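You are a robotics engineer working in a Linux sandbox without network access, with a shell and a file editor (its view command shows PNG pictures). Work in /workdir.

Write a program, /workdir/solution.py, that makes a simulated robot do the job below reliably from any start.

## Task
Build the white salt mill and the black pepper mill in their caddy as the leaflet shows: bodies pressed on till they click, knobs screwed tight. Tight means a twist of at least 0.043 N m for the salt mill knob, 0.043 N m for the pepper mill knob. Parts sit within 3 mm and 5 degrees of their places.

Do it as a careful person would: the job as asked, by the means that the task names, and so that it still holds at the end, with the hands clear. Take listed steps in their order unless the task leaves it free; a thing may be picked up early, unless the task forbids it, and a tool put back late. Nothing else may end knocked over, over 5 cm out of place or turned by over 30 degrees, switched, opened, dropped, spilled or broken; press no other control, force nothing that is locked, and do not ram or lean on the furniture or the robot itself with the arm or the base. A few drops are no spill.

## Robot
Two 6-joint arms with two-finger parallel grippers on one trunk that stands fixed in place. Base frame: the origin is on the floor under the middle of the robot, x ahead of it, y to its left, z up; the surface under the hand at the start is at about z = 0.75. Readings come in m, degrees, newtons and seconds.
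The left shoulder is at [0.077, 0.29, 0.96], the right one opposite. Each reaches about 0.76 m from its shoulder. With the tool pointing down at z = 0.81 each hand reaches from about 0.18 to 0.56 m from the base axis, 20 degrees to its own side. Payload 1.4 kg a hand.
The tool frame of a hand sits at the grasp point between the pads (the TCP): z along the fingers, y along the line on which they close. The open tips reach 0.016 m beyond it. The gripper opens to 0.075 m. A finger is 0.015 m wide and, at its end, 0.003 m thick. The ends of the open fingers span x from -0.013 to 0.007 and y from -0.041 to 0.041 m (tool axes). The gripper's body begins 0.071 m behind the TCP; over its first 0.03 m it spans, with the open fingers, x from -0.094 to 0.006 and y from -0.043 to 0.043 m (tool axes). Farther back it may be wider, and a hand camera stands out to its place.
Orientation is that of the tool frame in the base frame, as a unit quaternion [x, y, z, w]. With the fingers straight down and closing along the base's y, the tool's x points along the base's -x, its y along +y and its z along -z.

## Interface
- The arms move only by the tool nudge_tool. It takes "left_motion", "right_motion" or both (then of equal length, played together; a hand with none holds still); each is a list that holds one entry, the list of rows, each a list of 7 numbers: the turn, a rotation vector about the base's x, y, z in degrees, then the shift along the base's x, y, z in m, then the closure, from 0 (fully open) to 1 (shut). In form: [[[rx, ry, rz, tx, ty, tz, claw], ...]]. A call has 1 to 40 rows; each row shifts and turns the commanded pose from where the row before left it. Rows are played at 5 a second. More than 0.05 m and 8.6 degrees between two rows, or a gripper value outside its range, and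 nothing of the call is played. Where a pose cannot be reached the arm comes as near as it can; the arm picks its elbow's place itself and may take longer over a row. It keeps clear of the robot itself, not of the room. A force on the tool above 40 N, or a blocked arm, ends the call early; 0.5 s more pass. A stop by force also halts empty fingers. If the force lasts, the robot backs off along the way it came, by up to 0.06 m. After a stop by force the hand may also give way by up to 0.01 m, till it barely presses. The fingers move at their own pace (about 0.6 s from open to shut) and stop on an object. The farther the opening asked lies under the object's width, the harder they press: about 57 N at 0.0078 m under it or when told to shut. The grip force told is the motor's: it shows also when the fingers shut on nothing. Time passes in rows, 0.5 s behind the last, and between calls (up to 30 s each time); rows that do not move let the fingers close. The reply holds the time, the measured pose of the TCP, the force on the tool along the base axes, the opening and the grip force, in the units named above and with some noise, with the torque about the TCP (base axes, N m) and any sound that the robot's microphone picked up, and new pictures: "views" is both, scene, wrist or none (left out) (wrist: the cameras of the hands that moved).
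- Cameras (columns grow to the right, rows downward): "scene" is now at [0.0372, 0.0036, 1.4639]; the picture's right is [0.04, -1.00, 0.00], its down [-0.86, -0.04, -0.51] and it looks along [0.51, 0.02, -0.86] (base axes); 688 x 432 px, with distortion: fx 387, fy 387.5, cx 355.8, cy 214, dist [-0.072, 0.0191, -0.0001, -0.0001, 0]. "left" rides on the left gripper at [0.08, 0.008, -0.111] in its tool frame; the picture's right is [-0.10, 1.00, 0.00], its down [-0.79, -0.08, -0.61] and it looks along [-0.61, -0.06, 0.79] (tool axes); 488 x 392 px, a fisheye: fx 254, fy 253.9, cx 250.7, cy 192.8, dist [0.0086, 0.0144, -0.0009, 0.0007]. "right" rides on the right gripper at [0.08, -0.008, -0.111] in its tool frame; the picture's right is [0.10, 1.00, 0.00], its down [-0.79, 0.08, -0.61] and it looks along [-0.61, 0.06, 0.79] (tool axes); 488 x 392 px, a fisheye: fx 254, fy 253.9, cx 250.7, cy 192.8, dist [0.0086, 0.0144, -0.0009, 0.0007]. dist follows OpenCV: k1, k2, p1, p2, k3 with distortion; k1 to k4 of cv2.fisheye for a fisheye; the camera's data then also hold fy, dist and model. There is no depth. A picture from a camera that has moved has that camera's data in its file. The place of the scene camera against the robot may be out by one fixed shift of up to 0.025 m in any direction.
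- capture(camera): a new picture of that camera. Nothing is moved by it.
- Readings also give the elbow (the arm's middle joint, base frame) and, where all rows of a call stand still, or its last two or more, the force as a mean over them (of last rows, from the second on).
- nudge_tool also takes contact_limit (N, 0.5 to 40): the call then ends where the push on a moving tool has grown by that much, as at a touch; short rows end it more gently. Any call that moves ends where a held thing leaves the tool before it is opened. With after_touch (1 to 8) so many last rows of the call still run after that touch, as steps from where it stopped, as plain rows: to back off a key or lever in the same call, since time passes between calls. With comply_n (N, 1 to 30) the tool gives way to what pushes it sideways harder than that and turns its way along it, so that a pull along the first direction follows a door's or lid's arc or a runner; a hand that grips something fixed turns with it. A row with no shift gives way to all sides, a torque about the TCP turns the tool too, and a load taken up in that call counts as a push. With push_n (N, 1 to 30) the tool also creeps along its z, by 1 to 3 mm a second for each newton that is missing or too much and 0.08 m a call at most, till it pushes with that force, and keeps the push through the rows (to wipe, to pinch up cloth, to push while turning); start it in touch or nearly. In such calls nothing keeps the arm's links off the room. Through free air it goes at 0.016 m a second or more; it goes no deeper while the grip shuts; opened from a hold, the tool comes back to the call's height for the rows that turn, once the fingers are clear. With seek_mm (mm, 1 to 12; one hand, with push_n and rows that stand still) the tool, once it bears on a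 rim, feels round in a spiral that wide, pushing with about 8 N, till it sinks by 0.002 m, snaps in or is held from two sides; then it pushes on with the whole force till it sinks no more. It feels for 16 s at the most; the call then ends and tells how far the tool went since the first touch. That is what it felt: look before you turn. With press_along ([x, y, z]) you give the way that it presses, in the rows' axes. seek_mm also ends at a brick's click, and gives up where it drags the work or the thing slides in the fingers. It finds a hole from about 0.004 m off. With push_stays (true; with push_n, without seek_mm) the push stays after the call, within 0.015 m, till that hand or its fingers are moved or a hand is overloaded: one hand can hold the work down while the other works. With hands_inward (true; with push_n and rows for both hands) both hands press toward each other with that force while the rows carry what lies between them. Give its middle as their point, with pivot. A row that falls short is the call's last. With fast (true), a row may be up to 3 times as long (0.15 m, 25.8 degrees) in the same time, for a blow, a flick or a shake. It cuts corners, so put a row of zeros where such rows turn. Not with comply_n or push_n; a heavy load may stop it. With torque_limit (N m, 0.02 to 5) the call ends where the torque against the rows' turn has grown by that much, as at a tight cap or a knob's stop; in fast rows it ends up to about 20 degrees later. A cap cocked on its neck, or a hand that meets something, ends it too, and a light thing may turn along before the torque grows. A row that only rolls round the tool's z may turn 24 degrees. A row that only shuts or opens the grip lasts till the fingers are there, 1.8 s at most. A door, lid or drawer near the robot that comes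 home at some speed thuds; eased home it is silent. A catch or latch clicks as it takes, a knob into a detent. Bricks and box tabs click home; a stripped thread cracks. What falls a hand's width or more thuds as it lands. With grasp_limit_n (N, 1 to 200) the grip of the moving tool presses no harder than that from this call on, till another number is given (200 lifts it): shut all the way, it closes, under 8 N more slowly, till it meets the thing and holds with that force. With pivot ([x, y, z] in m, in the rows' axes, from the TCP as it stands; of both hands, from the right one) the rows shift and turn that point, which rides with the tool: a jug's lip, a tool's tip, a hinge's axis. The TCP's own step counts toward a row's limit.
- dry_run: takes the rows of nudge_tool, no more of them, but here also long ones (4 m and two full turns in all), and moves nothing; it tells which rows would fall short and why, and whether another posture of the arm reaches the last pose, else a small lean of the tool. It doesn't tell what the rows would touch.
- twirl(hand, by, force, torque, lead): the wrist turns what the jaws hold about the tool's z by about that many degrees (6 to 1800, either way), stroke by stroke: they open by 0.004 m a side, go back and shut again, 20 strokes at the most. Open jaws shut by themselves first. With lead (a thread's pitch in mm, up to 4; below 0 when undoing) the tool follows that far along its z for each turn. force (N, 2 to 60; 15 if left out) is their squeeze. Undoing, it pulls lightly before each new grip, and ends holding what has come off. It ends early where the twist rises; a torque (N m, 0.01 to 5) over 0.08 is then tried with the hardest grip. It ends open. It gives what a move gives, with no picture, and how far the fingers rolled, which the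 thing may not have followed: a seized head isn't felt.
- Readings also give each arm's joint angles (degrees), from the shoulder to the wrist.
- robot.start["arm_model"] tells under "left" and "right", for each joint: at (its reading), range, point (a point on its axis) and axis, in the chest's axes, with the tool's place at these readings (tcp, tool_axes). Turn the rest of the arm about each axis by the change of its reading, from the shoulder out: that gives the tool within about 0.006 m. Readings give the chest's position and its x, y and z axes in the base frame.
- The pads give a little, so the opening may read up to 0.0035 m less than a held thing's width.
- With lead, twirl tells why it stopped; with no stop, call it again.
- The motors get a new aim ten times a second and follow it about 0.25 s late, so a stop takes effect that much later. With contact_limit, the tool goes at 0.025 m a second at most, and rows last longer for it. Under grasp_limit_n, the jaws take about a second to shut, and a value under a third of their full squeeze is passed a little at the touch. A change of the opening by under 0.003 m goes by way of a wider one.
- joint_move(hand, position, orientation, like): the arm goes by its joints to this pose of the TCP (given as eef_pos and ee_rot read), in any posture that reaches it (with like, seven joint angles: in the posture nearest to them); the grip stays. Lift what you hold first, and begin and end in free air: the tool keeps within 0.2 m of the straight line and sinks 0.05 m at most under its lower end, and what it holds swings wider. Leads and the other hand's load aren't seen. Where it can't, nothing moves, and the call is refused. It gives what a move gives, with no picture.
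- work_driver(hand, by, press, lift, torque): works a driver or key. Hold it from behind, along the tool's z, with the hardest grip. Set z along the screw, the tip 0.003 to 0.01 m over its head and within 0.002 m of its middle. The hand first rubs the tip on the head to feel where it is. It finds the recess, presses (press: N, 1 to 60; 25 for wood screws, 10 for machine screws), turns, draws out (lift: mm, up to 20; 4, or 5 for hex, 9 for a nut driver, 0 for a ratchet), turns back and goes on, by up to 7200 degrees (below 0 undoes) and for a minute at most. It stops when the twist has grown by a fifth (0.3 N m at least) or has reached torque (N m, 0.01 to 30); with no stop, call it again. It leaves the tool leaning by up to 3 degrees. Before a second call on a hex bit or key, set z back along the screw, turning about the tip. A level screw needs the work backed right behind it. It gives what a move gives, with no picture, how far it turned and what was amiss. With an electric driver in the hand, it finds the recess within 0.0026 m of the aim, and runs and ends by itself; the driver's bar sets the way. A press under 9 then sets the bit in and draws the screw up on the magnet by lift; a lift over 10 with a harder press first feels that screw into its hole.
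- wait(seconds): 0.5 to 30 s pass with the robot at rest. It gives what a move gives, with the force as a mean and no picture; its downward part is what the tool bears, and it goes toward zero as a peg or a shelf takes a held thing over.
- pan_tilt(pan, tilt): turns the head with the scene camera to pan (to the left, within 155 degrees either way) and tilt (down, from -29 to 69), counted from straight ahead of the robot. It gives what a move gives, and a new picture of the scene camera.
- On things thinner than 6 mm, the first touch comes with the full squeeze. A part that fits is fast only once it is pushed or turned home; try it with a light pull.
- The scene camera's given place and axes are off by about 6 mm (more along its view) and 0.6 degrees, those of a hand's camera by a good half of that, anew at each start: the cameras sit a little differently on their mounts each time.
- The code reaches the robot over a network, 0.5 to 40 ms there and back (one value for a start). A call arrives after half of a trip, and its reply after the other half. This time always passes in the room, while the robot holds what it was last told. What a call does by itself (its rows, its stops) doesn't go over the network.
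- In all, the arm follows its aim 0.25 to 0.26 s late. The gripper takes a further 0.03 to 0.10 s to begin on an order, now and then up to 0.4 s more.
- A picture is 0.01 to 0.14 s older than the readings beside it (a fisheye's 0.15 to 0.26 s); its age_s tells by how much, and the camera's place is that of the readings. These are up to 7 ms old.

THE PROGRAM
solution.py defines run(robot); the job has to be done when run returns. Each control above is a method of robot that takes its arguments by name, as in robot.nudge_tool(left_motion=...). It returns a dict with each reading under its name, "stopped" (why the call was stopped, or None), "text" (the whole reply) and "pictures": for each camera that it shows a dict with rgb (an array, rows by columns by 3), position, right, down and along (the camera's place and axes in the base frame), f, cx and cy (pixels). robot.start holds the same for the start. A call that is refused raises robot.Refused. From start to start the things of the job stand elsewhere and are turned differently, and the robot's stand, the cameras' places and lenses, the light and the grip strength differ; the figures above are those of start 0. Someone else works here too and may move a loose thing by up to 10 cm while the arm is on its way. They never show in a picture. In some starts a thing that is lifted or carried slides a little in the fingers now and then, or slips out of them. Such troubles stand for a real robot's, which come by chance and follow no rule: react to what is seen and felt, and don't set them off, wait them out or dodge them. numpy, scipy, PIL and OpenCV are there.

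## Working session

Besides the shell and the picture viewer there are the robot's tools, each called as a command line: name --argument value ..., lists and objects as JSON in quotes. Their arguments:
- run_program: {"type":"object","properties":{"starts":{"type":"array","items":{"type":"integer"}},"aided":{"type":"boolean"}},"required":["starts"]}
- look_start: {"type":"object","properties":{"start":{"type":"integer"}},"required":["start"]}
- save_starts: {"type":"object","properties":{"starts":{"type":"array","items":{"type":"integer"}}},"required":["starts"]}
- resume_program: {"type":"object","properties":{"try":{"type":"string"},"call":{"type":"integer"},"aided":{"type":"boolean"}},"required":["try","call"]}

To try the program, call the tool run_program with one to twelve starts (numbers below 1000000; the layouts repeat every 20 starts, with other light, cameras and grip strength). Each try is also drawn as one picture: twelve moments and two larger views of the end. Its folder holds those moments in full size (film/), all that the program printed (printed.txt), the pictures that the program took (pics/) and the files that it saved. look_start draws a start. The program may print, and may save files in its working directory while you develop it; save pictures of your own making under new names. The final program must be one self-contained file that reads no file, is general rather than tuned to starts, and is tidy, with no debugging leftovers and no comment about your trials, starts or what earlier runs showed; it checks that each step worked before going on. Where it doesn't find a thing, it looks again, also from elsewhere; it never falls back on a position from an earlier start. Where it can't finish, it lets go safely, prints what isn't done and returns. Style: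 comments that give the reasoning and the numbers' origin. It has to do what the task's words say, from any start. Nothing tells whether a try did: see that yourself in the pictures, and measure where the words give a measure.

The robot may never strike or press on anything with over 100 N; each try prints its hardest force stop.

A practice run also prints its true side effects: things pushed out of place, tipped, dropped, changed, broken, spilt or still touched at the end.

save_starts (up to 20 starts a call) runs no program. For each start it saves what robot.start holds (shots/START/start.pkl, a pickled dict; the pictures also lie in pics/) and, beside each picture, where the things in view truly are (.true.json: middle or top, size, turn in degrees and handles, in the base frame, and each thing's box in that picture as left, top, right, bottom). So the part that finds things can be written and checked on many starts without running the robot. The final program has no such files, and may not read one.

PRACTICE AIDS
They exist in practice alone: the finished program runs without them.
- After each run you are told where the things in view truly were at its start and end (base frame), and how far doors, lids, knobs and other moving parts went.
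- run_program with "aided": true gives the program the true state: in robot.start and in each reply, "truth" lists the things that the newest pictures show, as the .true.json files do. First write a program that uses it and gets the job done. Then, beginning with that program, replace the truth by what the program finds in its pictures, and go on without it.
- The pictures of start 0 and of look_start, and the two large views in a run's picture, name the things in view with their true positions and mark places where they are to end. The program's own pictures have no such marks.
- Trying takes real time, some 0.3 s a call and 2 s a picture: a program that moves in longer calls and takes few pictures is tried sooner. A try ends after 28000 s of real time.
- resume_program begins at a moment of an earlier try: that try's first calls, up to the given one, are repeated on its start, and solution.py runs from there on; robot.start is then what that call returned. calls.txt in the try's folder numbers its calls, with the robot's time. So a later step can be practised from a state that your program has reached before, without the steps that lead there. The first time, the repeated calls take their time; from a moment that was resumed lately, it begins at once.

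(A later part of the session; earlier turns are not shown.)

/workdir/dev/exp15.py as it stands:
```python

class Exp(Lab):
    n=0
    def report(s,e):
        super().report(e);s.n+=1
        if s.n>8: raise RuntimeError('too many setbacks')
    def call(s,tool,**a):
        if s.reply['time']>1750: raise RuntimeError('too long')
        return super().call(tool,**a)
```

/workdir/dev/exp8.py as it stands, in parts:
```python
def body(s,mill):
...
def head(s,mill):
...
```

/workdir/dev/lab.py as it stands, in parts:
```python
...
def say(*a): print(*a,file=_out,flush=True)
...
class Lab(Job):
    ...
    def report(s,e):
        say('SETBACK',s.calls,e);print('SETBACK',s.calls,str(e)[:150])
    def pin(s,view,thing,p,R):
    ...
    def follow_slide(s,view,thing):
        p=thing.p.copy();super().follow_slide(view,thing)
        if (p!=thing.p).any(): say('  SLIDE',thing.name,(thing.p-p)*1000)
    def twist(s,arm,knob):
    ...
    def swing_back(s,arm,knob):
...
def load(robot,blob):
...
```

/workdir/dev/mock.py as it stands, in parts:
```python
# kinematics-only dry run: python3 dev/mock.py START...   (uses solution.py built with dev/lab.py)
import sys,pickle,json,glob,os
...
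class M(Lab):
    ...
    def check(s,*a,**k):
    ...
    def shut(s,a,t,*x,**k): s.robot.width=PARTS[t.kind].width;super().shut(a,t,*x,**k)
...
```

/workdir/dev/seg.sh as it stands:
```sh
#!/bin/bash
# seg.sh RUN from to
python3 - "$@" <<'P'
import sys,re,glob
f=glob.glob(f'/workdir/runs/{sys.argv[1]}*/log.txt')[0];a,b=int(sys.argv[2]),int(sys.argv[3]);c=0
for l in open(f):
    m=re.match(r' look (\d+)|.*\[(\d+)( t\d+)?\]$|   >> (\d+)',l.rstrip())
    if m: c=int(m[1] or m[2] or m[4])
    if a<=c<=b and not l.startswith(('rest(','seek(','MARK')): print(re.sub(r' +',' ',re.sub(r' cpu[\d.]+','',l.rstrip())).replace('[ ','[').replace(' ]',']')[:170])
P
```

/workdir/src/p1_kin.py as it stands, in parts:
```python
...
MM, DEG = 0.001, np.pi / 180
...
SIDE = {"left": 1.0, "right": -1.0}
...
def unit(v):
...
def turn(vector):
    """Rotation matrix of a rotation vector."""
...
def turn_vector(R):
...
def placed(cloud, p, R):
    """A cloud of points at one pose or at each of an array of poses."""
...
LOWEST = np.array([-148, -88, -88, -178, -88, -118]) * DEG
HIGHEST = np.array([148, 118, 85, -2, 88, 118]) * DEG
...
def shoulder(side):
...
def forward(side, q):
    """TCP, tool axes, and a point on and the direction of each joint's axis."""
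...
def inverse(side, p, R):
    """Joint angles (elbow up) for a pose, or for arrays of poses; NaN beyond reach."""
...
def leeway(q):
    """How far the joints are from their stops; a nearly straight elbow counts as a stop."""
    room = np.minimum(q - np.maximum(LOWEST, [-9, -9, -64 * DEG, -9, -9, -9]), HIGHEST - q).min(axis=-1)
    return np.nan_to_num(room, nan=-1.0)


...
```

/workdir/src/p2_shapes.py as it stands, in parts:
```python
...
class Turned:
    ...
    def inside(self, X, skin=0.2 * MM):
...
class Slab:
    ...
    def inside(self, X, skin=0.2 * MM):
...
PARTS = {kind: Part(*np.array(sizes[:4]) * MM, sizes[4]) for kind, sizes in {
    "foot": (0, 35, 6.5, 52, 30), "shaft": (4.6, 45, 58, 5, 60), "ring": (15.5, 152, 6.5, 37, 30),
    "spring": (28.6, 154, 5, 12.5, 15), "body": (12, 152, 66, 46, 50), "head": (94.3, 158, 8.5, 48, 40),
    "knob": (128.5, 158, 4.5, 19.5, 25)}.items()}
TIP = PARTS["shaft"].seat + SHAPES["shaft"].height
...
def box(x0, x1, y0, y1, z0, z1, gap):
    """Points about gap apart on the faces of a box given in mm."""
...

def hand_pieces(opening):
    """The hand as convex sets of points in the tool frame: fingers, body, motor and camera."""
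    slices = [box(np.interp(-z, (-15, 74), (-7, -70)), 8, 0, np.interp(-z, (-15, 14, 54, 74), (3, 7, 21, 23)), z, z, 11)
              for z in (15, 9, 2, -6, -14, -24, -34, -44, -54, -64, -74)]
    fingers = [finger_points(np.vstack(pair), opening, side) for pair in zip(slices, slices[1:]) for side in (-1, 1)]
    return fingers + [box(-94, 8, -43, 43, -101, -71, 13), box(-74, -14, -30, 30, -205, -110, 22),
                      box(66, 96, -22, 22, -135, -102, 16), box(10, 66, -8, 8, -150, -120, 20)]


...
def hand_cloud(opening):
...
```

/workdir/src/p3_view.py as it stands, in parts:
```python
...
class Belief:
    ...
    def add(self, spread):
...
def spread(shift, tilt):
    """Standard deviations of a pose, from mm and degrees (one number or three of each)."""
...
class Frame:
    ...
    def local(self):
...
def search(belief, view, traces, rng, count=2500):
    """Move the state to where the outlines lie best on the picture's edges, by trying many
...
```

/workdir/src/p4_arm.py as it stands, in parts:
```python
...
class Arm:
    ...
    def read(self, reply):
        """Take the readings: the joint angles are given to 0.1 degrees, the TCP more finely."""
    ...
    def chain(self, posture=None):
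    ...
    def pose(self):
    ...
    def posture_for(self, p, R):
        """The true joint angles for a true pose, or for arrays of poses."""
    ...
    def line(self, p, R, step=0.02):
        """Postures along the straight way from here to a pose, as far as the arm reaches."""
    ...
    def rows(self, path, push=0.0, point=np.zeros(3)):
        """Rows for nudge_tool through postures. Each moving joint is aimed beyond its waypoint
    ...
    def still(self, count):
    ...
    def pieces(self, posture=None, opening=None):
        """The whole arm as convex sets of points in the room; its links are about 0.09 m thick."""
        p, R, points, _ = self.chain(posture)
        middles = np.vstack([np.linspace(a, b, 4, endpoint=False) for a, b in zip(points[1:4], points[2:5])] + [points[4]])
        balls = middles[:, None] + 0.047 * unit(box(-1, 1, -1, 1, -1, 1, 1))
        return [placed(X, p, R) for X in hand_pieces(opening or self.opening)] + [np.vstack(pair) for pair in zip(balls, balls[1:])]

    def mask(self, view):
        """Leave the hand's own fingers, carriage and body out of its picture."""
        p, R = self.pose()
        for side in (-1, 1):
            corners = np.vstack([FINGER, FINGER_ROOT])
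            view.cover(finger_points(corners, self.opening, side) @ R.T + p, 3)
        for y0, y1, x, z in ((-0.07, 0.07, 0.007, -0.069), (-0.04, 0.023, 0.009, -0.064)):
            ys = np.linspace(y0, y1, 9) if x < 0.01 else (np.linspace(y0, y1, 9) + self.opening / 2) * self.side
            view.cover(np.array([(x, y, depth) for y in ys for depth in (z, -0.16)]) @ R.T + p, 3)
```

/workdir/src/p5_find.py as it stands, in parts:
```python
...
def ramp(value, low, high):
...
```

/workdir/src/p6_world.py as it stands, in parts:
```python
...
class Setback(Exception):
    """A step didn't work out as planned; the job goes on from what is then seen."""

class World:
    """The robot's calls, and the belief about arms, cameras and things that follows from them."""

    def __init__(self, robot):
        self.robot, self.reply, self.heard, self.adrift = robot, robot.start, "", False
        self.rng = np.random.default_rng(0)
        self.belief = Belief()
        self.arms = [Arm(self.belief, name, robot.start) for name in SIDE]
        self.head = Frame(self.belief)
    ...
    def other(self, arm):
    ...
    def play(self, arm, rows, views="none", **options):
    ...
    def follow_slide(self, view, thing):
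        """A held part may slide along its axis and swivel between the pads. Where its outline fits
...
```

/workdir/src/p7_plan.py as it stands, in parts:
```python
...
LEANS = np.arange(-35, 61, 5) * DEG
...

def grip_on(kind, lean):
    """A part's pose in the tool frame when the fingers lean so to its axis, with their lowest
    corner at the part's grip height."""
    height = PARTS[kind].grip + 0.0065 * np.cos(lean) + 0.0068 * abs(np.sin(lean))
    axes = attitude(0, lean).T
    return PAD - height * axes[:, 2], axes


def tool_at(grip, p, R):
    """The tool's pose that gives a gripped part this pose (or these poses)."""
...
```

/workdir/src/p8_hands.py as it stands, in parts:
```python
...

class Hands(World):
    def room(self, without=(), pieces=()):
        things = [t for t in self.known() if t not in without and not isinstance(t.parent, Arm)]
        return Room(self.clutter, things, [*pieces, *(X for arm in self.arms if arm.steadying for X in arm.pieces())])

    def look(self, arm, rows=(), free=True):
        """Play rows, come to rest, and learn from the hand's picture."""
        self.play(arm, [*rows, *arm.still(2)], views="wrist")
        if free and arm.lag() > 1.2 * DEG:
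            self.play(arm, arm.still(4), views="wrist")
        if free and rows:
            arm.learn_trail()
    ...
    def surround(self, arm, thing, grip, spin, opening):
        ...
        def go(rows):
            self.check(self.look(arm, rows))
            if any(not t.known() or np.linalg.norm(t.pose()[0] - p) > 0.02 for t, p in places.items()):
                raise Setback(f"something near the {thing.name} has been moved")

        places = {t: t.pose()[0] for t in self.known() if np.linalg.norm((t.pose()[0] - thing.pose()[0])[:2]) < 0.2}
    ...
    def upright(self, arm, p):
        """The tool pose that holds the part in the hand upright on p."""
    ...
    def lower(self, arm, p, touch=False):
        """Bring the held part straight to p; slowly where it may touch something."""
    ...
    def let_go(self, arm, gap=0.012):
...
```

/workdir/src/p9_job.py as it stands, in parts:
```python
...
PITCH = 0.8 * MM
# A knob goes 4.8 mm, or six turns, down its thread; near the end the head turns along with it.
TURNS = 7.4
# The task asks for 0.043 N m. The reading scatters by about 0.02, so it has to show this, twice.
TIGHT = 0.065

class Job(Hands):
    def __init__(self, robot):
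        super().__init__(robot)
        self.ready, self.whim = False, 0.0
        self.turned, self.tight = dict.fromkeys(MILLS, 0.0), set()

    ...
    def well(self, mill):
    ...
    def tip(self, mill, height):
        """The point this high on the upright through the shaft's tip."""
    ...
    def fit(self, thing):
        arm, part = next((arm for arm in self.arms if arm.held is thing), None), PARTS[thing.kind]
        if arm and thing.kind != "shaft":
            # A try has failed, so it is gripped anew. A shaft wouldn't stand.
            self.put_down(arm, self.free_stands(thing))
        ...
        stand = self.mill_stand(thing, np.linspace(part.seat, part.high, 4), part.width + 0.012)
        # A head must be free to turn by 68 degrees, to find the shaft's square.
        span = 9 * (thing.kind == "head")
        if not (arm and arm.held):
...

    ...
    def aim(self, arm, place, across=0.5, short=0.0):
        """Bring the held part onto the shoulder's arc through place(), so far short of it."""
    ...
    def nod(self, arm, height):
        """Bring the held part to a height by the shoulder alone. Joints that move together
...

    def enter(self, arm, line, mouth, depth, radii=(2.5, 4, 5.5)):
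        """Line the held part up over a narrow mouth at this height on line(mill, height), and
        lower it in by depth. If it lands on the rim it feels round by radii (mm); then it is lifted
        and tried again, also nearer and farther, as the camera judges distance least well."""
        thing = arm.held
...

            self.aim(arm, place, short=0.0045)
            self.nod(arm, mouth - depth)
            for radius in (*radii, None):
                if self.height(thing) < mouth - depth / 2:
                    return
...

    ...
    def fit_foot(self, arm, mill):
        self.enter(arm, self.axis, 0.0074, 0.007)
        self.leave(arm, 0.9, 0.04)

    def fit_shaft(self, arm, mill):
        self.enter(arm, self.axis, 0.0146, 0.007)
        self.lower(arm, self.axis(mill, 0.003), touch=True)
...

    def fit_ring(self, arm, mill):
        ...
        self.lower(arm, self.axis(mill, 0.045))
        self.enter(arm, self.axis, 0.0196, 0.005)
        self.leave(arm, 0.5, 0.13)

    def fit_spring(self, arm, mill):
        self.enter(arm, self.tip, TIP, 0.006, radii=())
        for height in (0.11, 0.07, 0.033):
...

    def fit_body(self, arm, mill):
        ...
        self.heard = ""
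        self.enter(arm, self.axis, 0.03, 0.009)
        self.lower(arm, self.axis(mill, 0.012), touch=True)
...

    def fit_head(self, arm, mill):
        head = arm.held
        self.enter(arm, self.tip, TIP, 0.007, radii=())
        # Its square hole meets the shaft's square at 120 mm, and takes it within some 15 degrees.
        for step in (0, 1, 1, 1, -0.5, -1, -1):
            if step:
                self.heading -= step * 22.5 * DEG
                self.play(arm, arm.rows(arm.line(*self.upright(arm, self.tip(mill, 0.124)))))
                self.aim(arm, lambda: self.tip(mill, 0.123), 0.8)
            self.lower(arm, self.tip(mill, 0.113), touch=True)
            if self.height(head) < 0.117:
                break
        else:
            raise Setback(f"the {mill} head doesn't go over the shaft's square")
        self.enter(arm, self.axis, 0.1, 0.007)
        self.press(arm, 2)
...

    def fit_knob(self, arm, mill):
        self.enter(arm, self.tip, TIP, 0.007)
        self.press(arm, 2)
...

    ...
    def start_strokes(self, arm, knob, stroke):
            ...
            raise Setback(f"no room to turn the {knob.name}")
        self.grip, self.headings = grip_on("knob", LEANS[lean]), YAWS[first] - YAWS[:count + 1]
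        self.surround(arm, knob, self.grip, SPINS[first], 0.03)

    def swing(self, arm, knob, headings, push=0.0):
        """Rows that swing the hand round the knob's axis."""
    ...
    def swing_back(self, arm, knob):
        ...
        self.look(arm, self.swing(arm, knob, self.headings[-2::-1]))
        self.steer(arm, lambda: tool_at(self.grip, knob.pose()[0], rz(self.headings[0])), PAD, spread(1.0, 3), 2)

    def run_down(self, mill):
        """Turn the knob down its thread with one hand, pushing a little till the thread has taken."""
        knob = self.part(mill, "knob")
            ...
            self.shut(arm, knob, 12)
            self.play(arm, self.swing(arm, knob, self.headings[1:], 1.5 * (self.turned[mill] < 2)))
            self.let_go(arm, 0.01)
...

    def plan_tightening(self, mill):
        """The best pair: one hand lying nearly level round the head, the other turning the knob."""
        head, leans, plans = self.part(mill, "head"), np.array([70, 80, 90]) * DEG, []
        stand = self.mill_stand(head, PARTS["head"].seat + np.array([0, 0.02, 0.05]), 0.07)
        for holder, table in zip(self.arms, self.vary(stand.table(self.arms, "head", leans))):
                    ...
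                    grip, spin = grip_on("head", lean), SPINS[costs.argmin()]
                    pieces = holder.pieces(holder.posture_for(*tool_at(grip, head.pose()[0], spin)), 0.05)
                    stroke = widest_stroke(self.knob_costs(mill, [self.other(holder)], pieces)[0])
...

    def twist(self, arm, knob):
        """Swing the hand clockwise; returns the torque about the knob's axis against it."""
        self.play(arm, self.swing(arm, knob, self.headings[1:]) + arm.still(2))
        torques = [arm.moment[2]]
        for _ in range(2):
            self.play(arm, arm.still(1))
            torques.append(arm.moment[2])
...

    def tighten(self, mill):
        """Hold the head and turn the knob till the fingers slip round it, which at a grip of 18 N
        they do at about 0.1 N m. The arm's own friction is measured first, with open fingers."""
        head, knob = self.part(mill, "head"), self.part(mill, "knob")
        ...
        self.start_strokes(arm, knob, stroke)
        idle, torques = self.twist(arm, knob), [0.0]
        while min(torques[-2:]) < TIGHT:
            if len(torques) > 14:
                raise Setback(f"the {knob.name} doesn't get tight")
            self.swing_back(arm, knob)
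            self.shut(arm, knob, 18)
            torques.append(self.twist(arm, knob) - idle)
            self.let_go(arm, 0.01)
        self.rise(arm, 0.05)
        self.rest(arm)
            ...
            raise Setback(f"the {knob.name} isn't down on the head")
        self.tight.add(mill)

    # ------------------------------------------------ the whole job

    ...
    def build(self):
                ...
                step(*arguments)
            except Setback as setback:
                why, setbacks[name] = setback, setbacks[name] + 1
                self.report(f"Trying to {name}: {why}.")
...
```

```bash
cd /workdir; python3 - <<'E'
import re,glob,collections
d=collections.defaultdict(list)
for f in sorted(glob.glob('/workdir/runs/02[24]*/log.txt')):
    n=0
    for l in open(f):
        if l.startswith('surround'): w=l.split();tag=w[2][0]+w[3][:2];kind=w[2]+' '+w[3];n=1;continue
        if not l.startswith(' ') and not l.startswith('rest'): n=0
        if n and l.startswith(' look'):
            m=re.search(tag+r':(\d+)',l)
            d[kind].append((int(m[1]) if m else 101,f[14:26],l.split()[1]))
for k,v in d.items():
    v.sort();print(k,len(v),'absent',sum(x[0]==101 for x in v),[(x[0],x[1][-3:],x[2]) for x in v[:5]])
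E
```

```text
salt foot 40 absent 0 [(8, '133', '14'), (67, '130', '20'), (70, '130', '15'), (72, '132', '15'), (72, '133', '20')]
pepper foot 42 absent 0 [(68, '137', '31'), (72, '139', '38'), (73, '138', '44'), (74, '136', '33'), (74, '137', '32')]
salt shaft 36 absent 0 [(62, '133', '53'), (66, '129', '47'), (69, '131', '41'), (70, '133', '47'), (70, '135', '112')]
pepper shaft 36 absent 0 [(73, '131', '61'), (73, '136', '60'), (73, '138', '75'), (73, '139', '79'), (74, '131', '60')]
salt ring 43 absent 0 [(71, '131', '79'), (74, '131', '76'), (74, '138', '185'), (76, '128', '152'), (77, '135', '149')]
pepper ring 36 absent 0 [(66, '138', '203'), (72, '136', '100'), (73, '133', '103'), (74, '134', '97'), (75, '138', '198')]
salt spring 36 absent 1 [(34, '133', '116'), (35, '133', '115'), (48, '139', '130'), (53, '136', '118'), (54, '131', '113')]
pepper spring 39 absent 1 [(46, '137', '142'), (47, '137', '146'), (54, '135', '200'), (55, '130', '139'), (55, '131', '133')]
salt body 36 absent 0 [(67, '133', '151'), (69, '129', '155'), (70, '134', '150'), (70, '135', '219'), (71, '133', '150')]
pepper body 43 absent 0 [(69, '138', '268'), (70, '137', '184'), (73, '137', '183'), (75, '133', '173'), (76, '131', '312')]
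salt head 90 absent 0 [(25, '129', '540'), (27, '129', '468'), (30, '135', '272'), (31, '135', '271'), (32, '129', '521')]
pepper head 58 absent 0 [(8, '136', '220'), (18, '136', '221'), (30, '134', '215'), (38, '134', '214'), (43, '139', '604')]
salt knob 111 absent 7 [(29, '128', '585'), (30, '128', '586'), (33, '129', '508'), (37, '135', '652'), (38, '129', '474')]
pepper knob 77 absent 0 [(34, '131', '497'), (37, '130', '502'), (39, '131', '496'), (59, '135', '441'), (64, '137', '371')]
```

```bash
cd /workdir; grep -h ">> 2[01] " runs/024_start138/log.txt | cut -c1-700; python3 - <<'E'
exec(open('/workdir/dev/lib.py').read())
L=pickle.load(open('/workdir/runs/024_start138/log.pkl','rb'))
for k in (19,20,21):
    r=L[k];print(k,r['left_joint angles'],r['right_joint angles'],r['left_eef_pos'],r['right_eef_pos'],[ (a,len(v[0])) for a,v in r['args'].items() if 'motion' in a])
r=L[21]
for h,side in SIDE.items():
    a=np.array(r[h+'_joint angles'])[[0,1,3,4,5,6]];q=(a-[0,0,90,90,90,0])*[-side,1,1,1,side,side]*DEG
    p,R,pts,_=forward(side,q);X=placed(hand_cloud(.05),p,R);print(h,pts,X[np.hypot(X[:,0],X[:,1]).argmin()],R)
E
```

```text
   >> 21 None ["left hand out of reach, approached as far as the arm can: row 17 (row 17: the arm would meet the robot's body; short by 0.013 m and 0.0 degrees)"]
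19 [4.0, 66.9, 0.0, 52.9, 22.0, 86.4, -1.7] [-8.6, -14.6, 0.0, 113.5, 84.7, 92.2, -6.9] [0.6775, 0.2475, 0.7787] [0.2027, -0.3333, 1.0001] [('left_motion', 3)]
20 [3.9, 64.2, 0.0, 49.5, 28.2, 86.4, -1.7] [-8.6, -14.7, 0.0, 113.6, 84.7, 92.2, -6.9] [0.6776, 0.248, 0.8152] [0.2027, -0.3333, 1.0001] [('left_motion', 8)]
21 [44.6, -2.9, 0.0, 152.2, -7.8, 88.1, 1.1] [-8.6, -14.7, 0.0, 113.6, 84.7, 92.2, -6.9] [0.2679, 0.0864, 0.8278] [0.2024, -0.3334, 0.9999] [('left_motion', 19)]
left [[0.06 0.3  0.96]
 [0.07 0.29 0.96]
 [0.06 0.3  1.22]
 [0.19 0.17 1.04]
 [0.22 0.14 0.99]
 [0.22 0.14 0.99]] [0.2  0.09 0.88] [[-0.57  0.71  0.42]
 [ 0.54  0.71 -0.46]
 [-0.62 -0.04 -0.78]]
right [[ 0.06 -0.3   0.96]
 [ 0.08 -0.3   0.96]
 [ 0.01 -0.29  1.22]
 [ 0.26 -0.33  1.24]
 [ 0.26 -0.33  1.16]
 [ 0.26 -0.33  1.16]] [ 0.12 -0.3   1.14] [[-1.    0.03 -0.07]
 [ 0.03  1.   -0.03]
 [ 0.07 -0.03 -1.  ]]
```

```bash
cd /workdir; python3 - <<'E'
exec(open('/workdir/dev/lib.py').read())
L=pickle.load(open('/workdir/runs/024_start138/log.pkl','rb'))
r=L[20];p=np.array(r['left_eef_pos']);R=Rotation.from_quat(r['left_ee_rot']).as_matrix()
for k,row in enumerate(L[21]['args']['left_motion'][0]):
    p=p+row[3:6];R=turn(np.array(row[:3])*DEG)@R;q=inverse(1,p,R);_,_,pts,_=forward(1,q);X=placed(hand_cloud(.05),p,R)
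    if k>12: print(k+1,p*1000,q/DEG,pts[3]*1000,X[np.hypot(X[:,0],X[:,1]).argmin()]*1000)
# largest elbow angles reached in all runs
out=[]
for f in sorted(glob.glob('/workdir/runs/02[24]*/log.pkl')):
    for k,r in enumerate(pickle.load(open(f,'rb'))):
        for h in SIDE: out.append((r[h+'_joint angles'][3],f[14:26],k,h,r[h+'_joint angles']))
out.sort(reverse=True);seen=set()
for o in out[:200]:
    if (o[1],o[3]) not in seen: seen.add((o[1],o[3]));print(o)
E
```

```text
14 [299.6  52.7 849.8] [-44.96   2.9   49.67 -90.88  -1.63   1.25] [ 222.69  137.55 1065.56] [172.78 150.74 897.04]
15 [283.4  68.7 833.1] [-44.99   1.24  56.42 -95.88  -1.62   1.27] [ 206.74  153.34 1049.03] [206.28  88.8  909.02]
16 [267.9  83.9 818.6] [ -45.03   -0.14   62.54 -100.54   -1.59    1.31] [ 191.48  168.37 1034.68] [198.58  88.07 873.57]
17 [257.9  93.8 809.8] [ -45.06   -0.9    66.37 -103.57   -1.57    1.33] [ 181.61  178.14 1025.98] [188.61  97.93 864.81]
18 [257.9  93.8 809.8] [ -45.06   -0.9    66.37 -103.57   -1.57    1.33] [ 181.61  178.14 1025.98] [188.61  97.93 864.81]
19 [257.9  93.8 809.8] [ -45.06   -0.9    66.37 -103.57   -1.57    1.33] [ 181.61  178.14 1025.98] [188.61  97.93 864.81]
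(155.6, '024_start137', 120, 'left', [31.7, 12.8, 0.0, 155.6, -37.4, 91.1, -0.1])
(153.3, '024_start130', 502, 'right', [-3.0, 10.9, 0.0, 153.3, -35.3, 16.7, -42.4])
(152.2, '024_start138', 21, 'left', [44.6, -2.9, 0.0, 152.2, -7.8, 88.1, 1.1])
(150.2, '024_start133', 295, 'left', [38.2, 25.0, 0.0, 150.2, -48.4, 91.8, 0.4])
(147.0, '024_start135', 141, 'left', [35.8, -0.2, 0.0, 147.0, -12.4, 86.7, -1.2])
(142.7, '024_start136', 99, 'left', [34.1, 27.8, 0.0, 142.7, -40.7, 98.8, 7.3])
(140.9, '024_start132', 181, 'right', [20.2, 0.5, 0.0, 140.9, 11.2, 86.1, -7.0])
(138.8, '024_start131', 309, 'right', [29.3, 3.9, 0.0, 138.8, 8.6, 88.3, -2.6])
(138.5, '024_start134', 242, 'left', [-28.1, 16.8, 0.0, 138.5, 13.7, 88.5, 1.4])
(136.9, '024_start139', 186, 'right', [25.9, 10.7, 0.0, 136.9, -5.0, 87.6, -4.9])
(136.9, '024_start139', 18, 'left', [-18.7, 17.9, 0.0, 136.9, 9.8, 89.7, -1.6])
(136.4, '024_start136', 35, 'right', [5.9, 21.5, 0.0, 136.4, -4.4, 88.9, -6.3])
(135.2, '024_start129', 463, 'left', [22.9, 24.6, 0.0, 135.2, -36.4, 19.1, -30.9])
```

```bash
cd /workdir; python3 - <<'E'
import pickle,glob,re,numpy as np
allv=[]
for d in sorted(glob.glob('/workdir/runs/024*')):
    L=pickle.load(open(d+'/log.pkl','rb'))
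    t=[int(m[1]) for m in re.finditer(r'tighten\(\w+\) \[(\d+)',open(d+'/log.txt').read())]
    if not t: continue
    for k in range(t[0],len(L)-2):
        a=[L[k+i]['args'] for i in range(3)]
        h=[h for h in('left','right') if h+'_motion' in a[0]]
        if not h: continue
        h=h[0];n=[len(x.get(h+'_motion',[[]])[0]) for x in a]
        if n[0]>4 and n[1:]==[1,1]:
            v=[L[k+i][h+'_moment'][2] for i in range(3)];allv.append((*v,L[k][h+'_grasp_force']))
            if np.mean(v)>.1: print(d[-3:],k,v,L[k][h+'_grasp_force'],L[k][h+'_grip_width'],L[k][h+'_force'],[L[k+i][('left' if h=='right' else 'right')+'_moment'][2] for i in range(3)])
v=np.array(allv);lo=v[v[:,:3].mean(1)<.08];print(lo[:,:3].mean(0),np.std(lo[:,0]-lo[:,1])/2**.5,np.std(lo[:,:3].mean(1)))
E
```

```text
128 649 [0.18, 0.19, 0.2] 15.2 0.0189 [-3.4, -2.2, -0.2] [-0.11, -0.12, -0.13]
130 480 [0.14, 0.12, 0.15] 15.4 0.0195 [-0.9, -2.5, 0.7] [-0.08, -0.09, -0.14]
130 486 [0.17, 0.16, 0.19] 16.3 0.0194 [-2.7, -0.9, 0.4] [-0.18, -0.13, -0.16]
130 567 [0.19, 0.14, 0.16] 15.2 0.0184 [-3.7, 3.0, 0.2] [-0.08, -0.07, -0.09]
130 575 [0.18, 0.21, 0.2] 15.1 0.0188 [-0.2, -1.2, 0.8] [-0.13, -0.1, -0.09]
134 501 [0.2, 0.19, 0.17] 15.4 0.0192 [0.6, -1.1, 0.0] [-0.1, -0.09, -0.11]
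134 507 [0.23, 0.26, 0.23] 17.6 0.0191 [1.4, -1.9, -0.2] [-0.14, -0.14, -0.14]
134 563 [0.14, 0.15, 0.09] 16.5 0.0187 [-4.5, 2.9, 0.4] [-0.03, -0.02, 0.04]
134 569 [0.13, 0.13, 0.08] 16.7 0.0188 [-4.1, 1.3, 0.2] [-0.02, -0.04, -0.04]
135 525 [0.42, 0.37, 0.39] 0.1 0.0289 [1.9, -1.2, 0.3] [-0.37, -0.37, -0.36]
135 531 [0.44, 0.42, 0.45] 14.3 0.0191 [0.6, -0.6, 0.5] [-0.39, -0.37, -0.38]
136 548 [0.2, 0.17, 0.14] 16.4 0.019 [-3.8, -0.6, 0.1] [-0.13, -0.14, -0.13]
136 556 [0.16, 0.18, 0.2] 16.1 0.0189 [-4.5, 1.0, -0.2] [-0.15, -0.14, -0.14]
136 598 [0.15, 0.16, 0.14] 16.0 0.0189 [1.6, -1.4, 0.4] [-0.12, -0.06, -0.1]
136 605 [0.21, 0.18, 0.16] 15.5 0.019 [3.0, -2.1, -0.3] [-0.15, -0.14, -0.09]
137 498 [0.2, 0.22, 0.24] 15.8 0.0187 [1.2, -1.5, -0.1] [-0.14, -0.15, -0.09]
137 505 [0.23, 0.21, 0.21] 17.1 0.0186 [3.1, -1.2, -0.1] [-0.18, -0.14, -0.13]
137 552 [0.2, 0.21, 0.23] 17.1 0.0187 [-1.9, -0.1, -0.1] [-0.12, -0.13, -0.14]
137 559 [0.21, 0.24, 0.23] 14.7 0.019 [-2.7, 0.1, -0.6] [-0.16, -0.14, -0.12]
138 637 [0.12, 0.12, 0.12] 15.9 0.0189 [-4.8, -1.8, -0.1] [-0.03, -0.03, -0.06]
139 586 [0.12, 0.11, 0.12] 14.9 0.0191 [-3.6, -4.7, -0.3] [-0.01, -0.02, -0.06]
139 593 [0.16, 0.18, 0.16] 15.7 0.0185 [-2.9, -3.6, -0.8] [-0.12, -0.07, -0.07]
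139 682 [0.2, 0.21, 0.19] 15.9 0.0192 [-3.0, 1.8, 0.6] [-0.16, -0.15, -0.13]
139 689 [0.2, 0.21, 0.18] 15.0 0.0195 [-4.8, 1.2, 0.5] [-0.11, -0.12, -0.06]
[0.04079365 0.04309524 0.04166667] 0.02255790957634423 0.014998856838012286
```

```bash
cd /workdir; python3 - <<'E'
import pickle,numpy as np
for d,h,a,b in(('139','left',481,491),('132','right',674,686)):
    L=pickle.load(open(f'/workdir/runs/024_start{d}/log.pkl','rb'))
    for k in range(a,b):
        r=L[k];print(d,k,r['time'],r[h+'_eef_pos'],r[h+'_grip_width'],r[h+'_grasp_force'],r[h+'_force'],[ (len(v[0]),round(v[0][-1][6],2)) for x,v in r['args'].items() if 'motion' in x],r['args'].get('grasp_limit_n'),r['stopped'])
E
dev/seg.sh 024_start139 470 492 | cut -c1-160;  dev/seg.sh 024_start132 670 686 | cut -c1-160
```

```text
139 481 1276.2 [0.5372, -0.011, 0.9152] 0.0291 0.1 [-2.5, 1.9, 0.2] [(2, 0.61)] None None
139 482 1277.1 [0.5371, -0.0106, 0.9142] 0.0291 0.1 [-1.7, 2.3, -0.1] [(2, 0.61)] None None
139 483 1279.0 [0.5372, -0.0119, 0.9156] 0.0193 11.7 [-0.3, 0.1, 0.2] [(3, 1.0)] 12 None
139 484 1283.4 [0.5429, 0.0031, 0.9155] 0.0193 11.6 [1.3, -0.8, 1.4] [(19, 1.0)] None None
139 485 1284.9 [0.5427, 0.0025, 0.9155] 0.0295 0.0 [0.4, 0.4, -0.3] [(4, 0.61)] None None
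139 486 1289.7 [0.5374, -0.0113, 0.9125] 0.0295 0.1 [-2.2, 3.1, 0.7] [(21, 0.61)] None None
139 487 1291.5 [0.5381, -0.0103, 0.9162] 0.0295 0.0 [-1.7, 2.7, -0.6] [(2, 0.61)] None None
139 488 1292.5 [0.5354, -0.01, 0.9183] 0.0295 0.0 [-1.7, 3.7, -0.7] [(2, 0.61)] None None
139 489 1294.7 [0.5398, -0.0088, 0.9253] 0.0 42.9 [3.2, -6.1, 1.4] [(3, 1.0)] 12 stopped in row 2 (left hand): the held thing left the tool; the commanded pose is now the measured one
139 490 1296.3 [0.5391, -0.0085, 0.9262] 0.0179 0.1 [-0.1, 0.8, 0.1] [(4, 0.76)] None None
132 674 1692.6 [0.485, 0.0757, 0.9195] 0.0289 0.0 [-0.3, 0.2, -0.4] [(4, 0.62)] None None
132 675 1694.8 [0.492, 0.0702, 0.9261] 0.0289 0.1 [-3.0, -2.7, -0.4] [(8, 0.62)] None None
132 676 1696.5 [0.4912, 0.0709, 0.9201] 0.0289 0.1 [-3.6, -2.6, -0.5] [(2, 0.62)] None None
132 677 1698.3 [0.4909, 0.0714, 0.9209] 0.0191 16.3 [0.4, -0.4, 0.6] [(3, 1.0)] 18 None
132 678 1700.4 [0.4826, 0.0757, 0.9171] 0.019 14.8 [-4.1, -3.1, -0.4] [(8, 1.0)] None None
132 679 1701.1 [0.4826, 0.0757, 0.9171] 0.0189 14.7 [-3.1, -4.3, 0.9] [(1, 1.0)] None None
132 680 1701.9 [0.4826, 0.0757, 0.9171] 0.0189 14.1 [-2.7, -3.5, -0.4] [(1, 1.0)] None None
132 681 1703.4 [0.4832, 0.0752, 0.9178] 0.0286 0.0 [-0.4, -2.3, -0.9] [(4, 0.61)] None None
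132 682 1705.5 [0.4913, 0.0709, 0.9234] 0.0286 0.1 [-3.3, -2.6, -0.4] [(8, 0.61)] None None
132 683 1708.0 [0.4913, 0.0725, 0.9265] 0.0192 16.8 [-1.2, -1.6, 0.2] [(3, 1.0)] 18 None
132 684 1710.5 [0.4943, 0.0778, 0.9284] 0.0001 21.9 [0.6, 0.5, 0.6] [(8, 1.0)] None stopped in row 8 (right hand): the held thing left the tool; the commanded pose is now the measured one
132 685 1712.1 [0.4934, 0.077, 0.9278] 0.0182 0.2 [0.2, -0.8, -0.4] [(4, 0.76)] None None
 look 471 l [-0.1 -0.4 -0.2] [-0.1 -0. -0.] lag0.1 w29.1 pkn:73 | pepper knob err [3.6 1.7 0.2] tilt 0/0.0 rel [1. -1. 131.9]
 steer 1 [1. 0.5 -0.1] [1. 0.3 -0.3]
 yaws knob -4 z901 t0 shaft -79 z832 t0 head -67 z872 t0 body -172 z817 t0 foot -159 z770 t0
let_go(left) [474 t1255]
 look 476 l [-0. -0.6 -0.] [-0. -0.1 -0.] lag0.5 w29.0 pkn:75 | pepper knob err [3.8 1. -0.1] tilt 0/0.0 rel [1. 0. 131.9]
 steer 0 [-0.7 -0.9 -0.4] [-0.2 -0.1 -0.]
 yaws knob -124 z901 t0 shaft -88 z832 t0 head -75 z872 t0 body -172 z817 t0 foot -159 z770 t0
let_go(left) [478 t1268]
 look 480 l [0. -0.4 0.] [0. -0.1 -0.] lag0.2 w29.1 pkn:77 | pepper knob err [4.7 2. -0.3] tilt 0/0.0 rel [0. -1. 131.9]
 steer 2 [-0.6 -1.2 0.8] [0.3 1. -1.]
 yaws knob 119 z901 t0 shaft -132 z832 t0 head -121 z872 t0 body -173 z817 t0 foot -160 z770 t0
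let_go(left) [484 t1283]
 MOVED pepper knob 484 485 [543. -7. 901.] [544. -2. 901.] tilt 2 0
 look 486 l [0.1 -0.5 -0.1] [-0. -0.1 -0.] lag0.2 w29.5 pkn:63 | pepper knob err [3.5 0.5 -0.4] tilt 0/0.0 rel [1. 1. 131.9]
 steer 2 [-1.2 0.5 5.] [-0.3 0.2 0.5]
 yaws knob 1 z901 t0 shaft -158 z832 t0 head -146 z872 t0 body -173 z817 t0 foot -160 z770 t0
 >> 489 stopped in row 2 (left hand): the held thing left the tool; the commanded pose is now the measured one ['stopped in row 2 (left hand): the held thing le
SETBACK 489 Trying to screw down the pepper knob: stopped in row 2 (left hand): the held thing left the tool; the commanded pose is now the measured one.
withdraw() [489 t1295]
let_go(left) [489 t1295]
 look 491 l [0.1 0.1 0.2] [0. -0. -0.] lag-0.1 w17.9 pkn:78 | pepper knob err [4.4 2.3 -0.4] tilt 1/0.0 rel [0. -1. 131.9]
let_go(right) [673 t1691]
 look 675 r [0.6 -0.1 0.5] [0. -0.1 -0.1] lag0.4 w28.9 | salt knob err [-8.6 1.5 1.2] tilt 0/0.0 rel [-1. 0. 128.9]
 steer 1 [0.1 -0.1 -1.1] [0.2 0.3 0.1]
 yaws knob 79 z898 t0 shaft 8? z832 t0 head -110 z872 t0 body -167 z817 t0 foot -91 z770 t0
 twist 0.087 M [6. -1. 8.] F [-3. -4.2 -0.2] g14.1 holder M [-5. -2. -2.]
let_go(right) [680 t1702]
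 look 682 r [0.6 -0.2 0.3] [0. -0.1 -0.1] lag0.1 w28.6 | salt knob err [-8.7 1.6 1.2] tilt 0/0.0 rel [0. 0. 128.9]
 steer 0 [0.3 -0.5 0.8] [-0.2 0.1 -0.]
 yaws knob 79 z898 t0 shaft 8? z832 t0 head -110 z872 t0 body -167 z817 t0 foot -91 z770 t0
 >> 684 stopped in row 8 (right hand): the held thing left the tool; the commanded pose is now the measured one ['stopped in row 8 (right hand): the held thing 
SETBACK 684 Trying to tighten the salt knob: stopped in row 8 (right hand): the held thing left the tool; the commanded pose is now the measured one.
withdraw() [684 t1710]
let_go(right) [684 t1710]
 look 686 r [0. 0.1 -0.4] [0.1 0.1 -0.] lag-0.2 w18.2 skn:45 | salt knob err [-6.9 1.5 1.3] tilt 1/0.0 rel [-2. 1. 127.9]
```

```bash
cd /workdir; export OMP_NUM_THREADS=1; python3 - <<'E'
def sub(f,*pairs):
    s=open(f).read()
    for a,b in pairs:
        assert s.count(a)==1,(f,a,s.count(a));s=s.replace(a,b)
    open(f,'w').write(s)
sub('src/p1_kin.py',('''    """How far the joints are from their stops; a nearly straight elbow counts as a stop."""
    room = np.minimum(q - np.maximum(LOWEST, [-9, -9, -64 * DEG, -9, -9, -9]), HIGHEST - q).min(axis=-1)
    return np.nan_to_num(room, nan=-1.0)''','''    """How far the joints are from their stops. A nearly straight elbow counts as a stop, and so
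    does an arm so folded that its wrist nears its own shoulder."""
    room = np.minimum(q - np.maximum(LOWEST, [-9, -9, -64 * DEG, -9, -9, -9]), HIGHEST - q).min(axis=-1)
    return np.nan_to_num(np.minimum(room, 62 * DEG - q[..., 2] + q[..., 1]), nan=-1.0)'''))
sub('src/p2_shapes.py',('"foot": (0, 35, 6.5,','"foot": (0, 35, 8,'),('(94.3, 158, 8.5,','(94.3, 158, 10.5,'),
('''def hand_pieces(opening):''','''BALL = unit(box(-1, 1, -1, 1, -1, 1, 1))


def hand_pieces(opening):'''))
sub('src/p4_arm.py',('0.047 * unit(box(-1, 1, -1, 1, -1, 1, 1))','0.047 * BALL'),
('''    def mask(self, view):''','''    def berth(self, margin, posture=None):
        """The room that the other hand has to leave this one: the margin round all but the
        fingertips, as the shape of the gripper's body is only roughly given."""
        tcp = self.chain(posture)[0]
        return [(X[:, None] + BALL * margin * ramp(np.linalg.norm(X - tcp, axis=1).min(), 0.03, 0.07)).reshape(-1, 3)
                for X in self.pieces(posture, 0.05)]

    def mask(self, view):'''))
sub('src/p7_plan.py',('''def grip_on(kind, lean):
    """A part's pose in the tool frame when the fingers lean so to its axis, with their lowest
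    corner at the part's grip height."""
    height = PARTS[kind].grip + 0.0065''','''def grip_on(kind, lean, deeper=0.0):
    """A part's pose in the tool frame when the fingers lean so to its axis, with their lowest
    corner at the part's grip height."""
    height = PARTS[kind].grip - deeper + 0.0065'''))
sub('src/p8_hands.py',('for X in arm.pieces())])','for X in arm.berth(0.012))])'),
('''            self.check(self.look(arm, rows))
            if any''','''            self.check(self.look(arm, rows))
            if thing.parent is None and self.fits.get(thing, 1) < 0.25 - 0.1 * self.whim:
                thing.found = False
            if any'''))
sub('src/p9_job.py',
('''# A knob goes 4.8 mm, or six turns, down its thread; near the end the head turns along with it.
TURNS = 7.4
# The task asks for 0.043 N m. The reading scatters by about 0.02, so it has to show this, twice.
TIGHT = 0.065''','''# A knob goes 4.8 mm, or six turns, down its thread. It takes up to one turn more to find the
# thread, and the head turns along with it by a tenth.
TURNS = 7.6
# The task asks for 0.043 N m. The measured twist scatters by 0.013, so it has to show this, twice.
TIGHT = 0.08'''),
('''        # A head must be free to turn by 68 degrees, to find the shaft's square.
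        span = 9 *''','''        # A head must be free to turn by 72 degrees, to find the shaft's square.
        span = 10 *'''),
('''    def enter(self, arm, line, mouth, depth, radii=(2.5, 4, 5.5)):
        """Line the held part up over a narrow mouth at this height on line(mill, height), and
        lower it in by depth. If it lands on the rim it feels round by radii (mm); then it is lifted
        and tried again, also nearer and farther, as the camera judges distance least well."""''',
'''    def enter(self, arm, line, mouth, inside, radii=(2.5, 4, 5.5)):
        """Line the held part up over a narrow mouth at this height on line(mill, height), and
        lower it till it is under the height inside. If it lands on the rim it feels round by radii
        (mm); then it is lifted and tried again, also nearer and farther, as the camera judges
        distance least well."""'''),
('self.nod(arm, mouth - depth)','self.nod(arm, min(mouth - 0.0065, inside - 0.0035))'),
('if self.height(thing) < mouth - depth / 2:','if self.height(thing) < inside:'),
('self.axis, 0.0074, 0.007)','self.axis, 0.0074, 0.0052)'),
('self.axis, 0.0146, 0.007)','self.axis, 0.0146, 0.011)'),
('self.axis, 0.0196, 0.005)','self.axis, 0.0196, 0.0175)'),
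('self.tip, TIP, 0.006, radii=())','self.tip, TIP, TIP - 0.003, radii=())'),
('self.axis, 0.03, 0.009)','self.axis, 0.03, 0.0255, radii=(4, 6, 8))'),
('self.axis, 0.1, 0.007)','self.axis, 0.1, 0.099)'),
('self.tip, TIP, 0.007)','self.tip, TIP, TIP - 0.0035)'),
('''        head = arm.held
        self.enter(arm, self.tip, TIP, 0.007, radii=())
        # Its square hole meets the shaft's square at 120 mm, and takes it within some 15 degrees.
        for step in (0, 1, 1, 1, -0.5, -1, -1):
            if step:
                self.heading -= step * 22.5 * DEG
                self.play(arm, arm.rows(arm.line(*self.upright(arm, self.tip(mill, 0.124)))))
                self.aim(arm, lambda: self.tip(mill, 0.123), 0.8)
            self.lower(arm, self.tip(mill, 0.113), touch=True)
            if self.height(head) < 0.117:
                break''','''        head, first = arm.held, self.heading
        self.enter(arm, self.tip, TIP, TIP - 0.0035, radii=())
        # Its square hole meets the shaft's square at 120 mm, and takes it within 13 degrees either
        # way. It is lifted before each turn, or it would drag the shaft round.
        for angle in (0, 18, 36, 54, 72, 63, 45, 27, 9):
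            if angle:
                self.lower(arm, self.tip(mill, 0.127))
                self.heading = first - angle * DEG
                self.play(arm, arm.rows(arm.line(*self.upright(arm, self.tip(mill, 0.126)))))
                self.aim(arm, lambda: self.tip(mill, 0.124), 0.8)
            self.lower(arm, self.tip(mill, 0.114), touch=True)
            if self.height(head) < 0.118:
                break'''),
('''        self.grip, self.headings = grip_on("knob", LEANS[lean]),''','''        # The head's dome falls away round the knob, which leaves room to grip under its taper.
        self.grip, self.headings = grip_on("knob", LEANS[lean], 0.0015),'''),
('PAD, spread(1.0, 3), 2)','PAD, spread(1.0, 3), 3)'),
('''"""Turn the knob down its thread with one hand, pushing a little till the thread has taken."""''',
 '''"""Turn the knob down its thread with one hand. A push of 2 N makes the thread take, and
        brakes the head on the body."""'''),
('self.headings[1:], 1.5 * (self.turned[mill] < 2)))','self.headings[1:], 2.0))'),
('np.array([70, 80, 90]) * DEG, []\n','np.array([80, 90]) * DEG, []\n        margin = 0.018 * (1 + self.whim * (self.rng.random() - 0.35))\n'),
('pieces = holder.pieces(holder.posture_for(*tool_at(grip, head.pose()[0], spin)), 0.05)','pieces = holder.berth(margin, holder.posture_for(*tool_at(grip, head.pose()[0], spin)))'),
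('''        self.play(arm, self.swing(arm, knob, self.headings[1:]) + arm.still(2))
        torques = [arm.moment[2]]
        for _ in range(2):''','''        self.play(arm, self.swing(arm, knob, self.headings[1:]) + arm.still(2))
        torques = [arm.moment[2]]
        # One reading scatters by 0.022 N m.
        for _ in range(5):'''),
('''        """Hold the head and turn the knob till the fingers slip round it, which at a grip of 18 N
        they do at about 0.1 N m. The arm's own friction is measured first, with open fingers."""''',
'''        """Hold the head and turn the knob till the fingers slip round it. At a grip of 15 N they do
        at about 0.12 N m, so they can't strip the thread; if they slip too soon, they grip harder.
        The arm's own friction is measured first, with open fingers."""'''),
('''        idle, torques = self.twist(arm, knob), [0.0]
        while min(torques[-2:]) < TIGHT:
            if len(torques) > 14:
                raise Setback(f"the {knob.name} doesn't get tight")
            self.swing_back(arm, knob)
            self.shut(arm, knob, 18)
            torques.append(self.twist(arm, knob) - idle)
            self.let_go(arm, 0.01)
''','''        idle, torques, force = self.twist(arm, knob), [0.0], 15
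        if abs(idle) > 0.1:
            raise Setback("the hands are in each other's way")
        while min(torques[-2:]) < TIGHT:
            turns = len(torques) * (self.headings[0] - self.headings[-1]) / (2 * np.pi)
            if turns > 3.5:
                raise Setback(f"the {knob.name} doesn't get tight")
            if torques[-1] < TIGHT and (min(torques[-2:]) > 0.025 or turns > 2):
                force = min(force + 4, 31)
            self.swing_back(arm, knob)
            self.shut(arm, knob, force)
            torques.append(self.twist(arm, knob) - idle)
            self.let_go(arm, 0.01)
'''),
('''        self.tight.add(mill)
''','''        self.tight.add(mill)
        self.report(f"The {knob.name} took a twist of {np.mean(torques[-2:]):.2f} N m.")
'''),
('''            except Setback as setback:
                why, setbacks''','''            except TROUBLES as setback:
                why, setbacks'''),
('''        except Setback as setback:
            print(f"Clearing''','''        except TROUBLES as setback:
            print(f"Clearing'''))
sub('src/p6_world.py',('''class World:''','''# A picture or a posture that the geometry can't digest is a setback like any other.
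TROUBLES = (Setback, ArithmeticError, LookupError, ValueError, cv2.error)


class World:'''))
sub('dev/lab.py',('''        say('SETBACK',s.calls,e);print('SETBACK',s.calls,str(e)[:150])''','''        if 'took a twist' in e: say(e);print(e);return
        say('SETBACK',s.calls,e);print('SETBACK',s.calls,str(e)[:150])
        import sys
        if not isinstance(sys.exc_info()[1],Setback): say(traceback.format_exc());print('BUG')'''),
('''        p=thing.p.copy();super().follow_slide(view,thing)
        if (p!=thing.p).any(): say('  SLIDE',thing.name,(thing.p-p)*1000)''','''        p=thing.p;q,R=thing.local();super().follow_slide(view,thing)
        if p is not thing.p: say('  SLIDE',thing.name,(thing.p-q)*1000,turn_vector(thing.R@R.T)/DEG)'''))
sub('dev/exp15.py',('s.n+=1','s.n+="Trying" in e'),('s.n>8','s.n>10'),('>1750','>2100'))
E
cat dev/mock.py; grep -n "whim" src/p[678]*.py
```

```text
# kinematics-only dry run: python3 dev/mock.py START...   (uses solution.py built with dev/lab.py)
import sys,pickle,json,glob,os
src=open('/workdir/solution.py').read();os.makedirs('/tmp/mock',exist_ok=True);os.chdir('/tmp/mock');exec(compile(src,'/workdir/solution.py','exec'))
class Mock:
    class Refused(Exception): pass
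    def __init__(s,st):
        s.A=pickle.load(open(glob.glob(f'/workdir/runs/02[12]_start{st}/all.pkl')[0],'rb'));s.start=s.A[0];s.k=0;s.t=0;s.width=0;s.live=False
    def go_live(s):
        s.live=True;r=s.A[s.k]
        s.pose={h:[np.array(r[h+'_eef_pos']),Rotation.from_quat(r[h+'_ee_rot']).as_matrix()] for h in SIDE};s.w={h:.075 for h in SIDE}
    def reply(s):
        if not s.live: s.k+=1;return s.A[s.k]
        r=dict(stopped=None,text='heard: snap',time=round(s.t,1),pictures={})
        for h,(p,R) in s.pose.items():
            q=inverse(SIDE[h],p,R);assert leeway(q)>-6*DEG,('reach',h,p,q/DEG)
            a=q/DEG*[-SIDE[h],1,1,1,SIDE[h],SIDE[h]]+[0,0,90,90,90,0]
            r.update({h+'_eef_pos':p,h+'_ee_rot':Rotation.from_matrix(R).as_quat(),h+'_joint angles':np.insert(a,2,0),h+'_grip_width':s.w[h],h+'_grasp_force':60*(s.w[h]==s.width),h+'_force':[0,0,0],h+'_moment':[0,0,.1*(s.w[h]==s.width)]})
        return r
    def nudge_tool(s,left_motion=None,right_motion=None,pivot=None,**k):
        for h,m in(('left',left_motion),('right',right_motion)):
            if m:
                assert 1<=len(m[0])<=40;s.t+=.5+.2*len(m[0])
                for row in m[0]:
                    assert np.linalg.norm(row[:3])<=8.6 and np.linalg.norm(row[3:6])<=.05 and 0<=row[6]<=1
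                    s.pose[h][0]=s.pose[h][0]+row[3:6];s.pose[h][1]=turn(np.array(row[:3])*DEG)@s.pose[h][1]
                    if any(row[:6]) or row[6]<1 or 'grasp_limit_n' in k: s.w[h]=.075*(1-row[6]) if row[6]<1 else s.width
        return s.reply()
    def __getattr__(s,n): return lambda **k:s.reply()
class M(Lab):
    def see(s,a):
        if not s.robot.live: return World.see(s,a)
        s.fits={};return {}
    def check(s,*a,**k):
        if not s.robot.live: super().check(*a,**k)
    def overview(s):
        if not s.robot.live: super().overview()
    def shut(s,a,t,*x,**k): s.robot.width=PARTS[t.kind].width;super().shut(a,t,*x,**k)
    def mark(s,n): say('MARK',n,s.calls,s.reply['time'])
    def yaws(s,m): return ''
    def note(s,r): pass
    def fetch(s,t,put):
        pick=s.table_stand(t,t.pose()[0]).table(s.arms,t.kind);c=best_grip(pick,put);s.costs.append('%s%s:%.1f'%(t.mill[0],t.kind[:2],c[0]))
        return super().fetch(t,put)
    def put_down(s,*a): s.costs.append('DOWN');super().put_down(*a)
    def start_strokes(s,arm,knob,stroke): s.costs.append('%s%d'%(arm.name[0].upper(),stroke[2]*7.5));super().start_strokes(arm,knob,stroke)
def one(st):
    global _out
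    _out=open(f'log{st}.txt','w');R=Mock(st);s=M(R);s.costs=[];t0=time.process_time()
    s.call('x');s.call('x');s.overview()
    looks=''
    for a in s.arms:
        for place,heading,lean in LOOKOUTS:
            p=np.array(place)*[1,a.side,1];x,y,_=p-shoulder(a.side);q=a.posture_for(p,attitude(np.arctan2(y,x)+heading*a.side*DEG,lean*DEG))
            looks+='R' if not a.leeway(q)>0 else '.' if route(a,q,s.room()) is not None else 'X'
        looks+=' '
    f=f'state{st}.pkl'
    if os.path.exists(f) and '-f' not in sys.argv:
        s=pickle.load(open(f,'rb'));s.robot=R;s.log=[];s.shots=[];s.scenes=[];R.k=len(R.A)-1;s.reply=R.A[-1]
        for t in s.things: t.shape=SHAPES[t.kind]
    else:
        while R.k<len(R.A)-1:
            r=s.call('x')
            for a in s.arms:
                if a.name in r.get('pictures',{}): s.check(s.see(a),always=True)
        _reg();pickle.dump(s,open(f,'wb'))
    R.go_live();s.ready=True
    for a in s.arms: a.aim=a.read_pose;a.FRICTION=a.BY_LOAD=a.HANG=np.zeros(6);a.resting=False
    try: s.build();s.finish()
    except Exception: print(traceback.format_exc())
    print(st,looks,s.calls,'t%.0f cpu%.0f'%(R.t,time.process_time()-t0),' '.join(s.costs),[x[0] for x in s.left_to_do()][:1],flush=True)
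for st in sys.argv[1:]:
    if st[0]!='-': one(int(st))
src/p8_hands.py:86:            if thing.parent is None and self.fits.get(thing, 1) < 0.25 - 0.1 * self.whim:
```

```bash
cd /workdir; export OMP_NUM_THREADS=1; python3 - <<'E'
s=open('src/p8_hands.py').read()
s=s.replace('''class Hands(World):
''','''class Hands(World):
    whim = 0.0  # how far a step departs from its best plan; it grows with each setback

''');open('src/p8_hands.py','w').write(s)
s=open('src/p9_job.py').read()
s=s.replace("self.ready, self.whim = False, 0.0","self.ready = False");open('src/p9_job.py','w').write(s)
E
./build.sh dev/lab.py; (python3 dev/mock.py 100 101 102 103 104 105 106 107 108 109 > /tmp/m1.txt 2>&1 & python3 dev/mock.py 110 111 112 113 114 115 116 117 118 119 > /tmp/m2.txt 2>&1; wait); grep -v "took a twist" /tmp/m1.txt /tmp/m2.txt | cut -c13-
```

```text
Still running in the background as job /tmp/bash_jobs.1000/f51115dab4bf (pid 8434).
```

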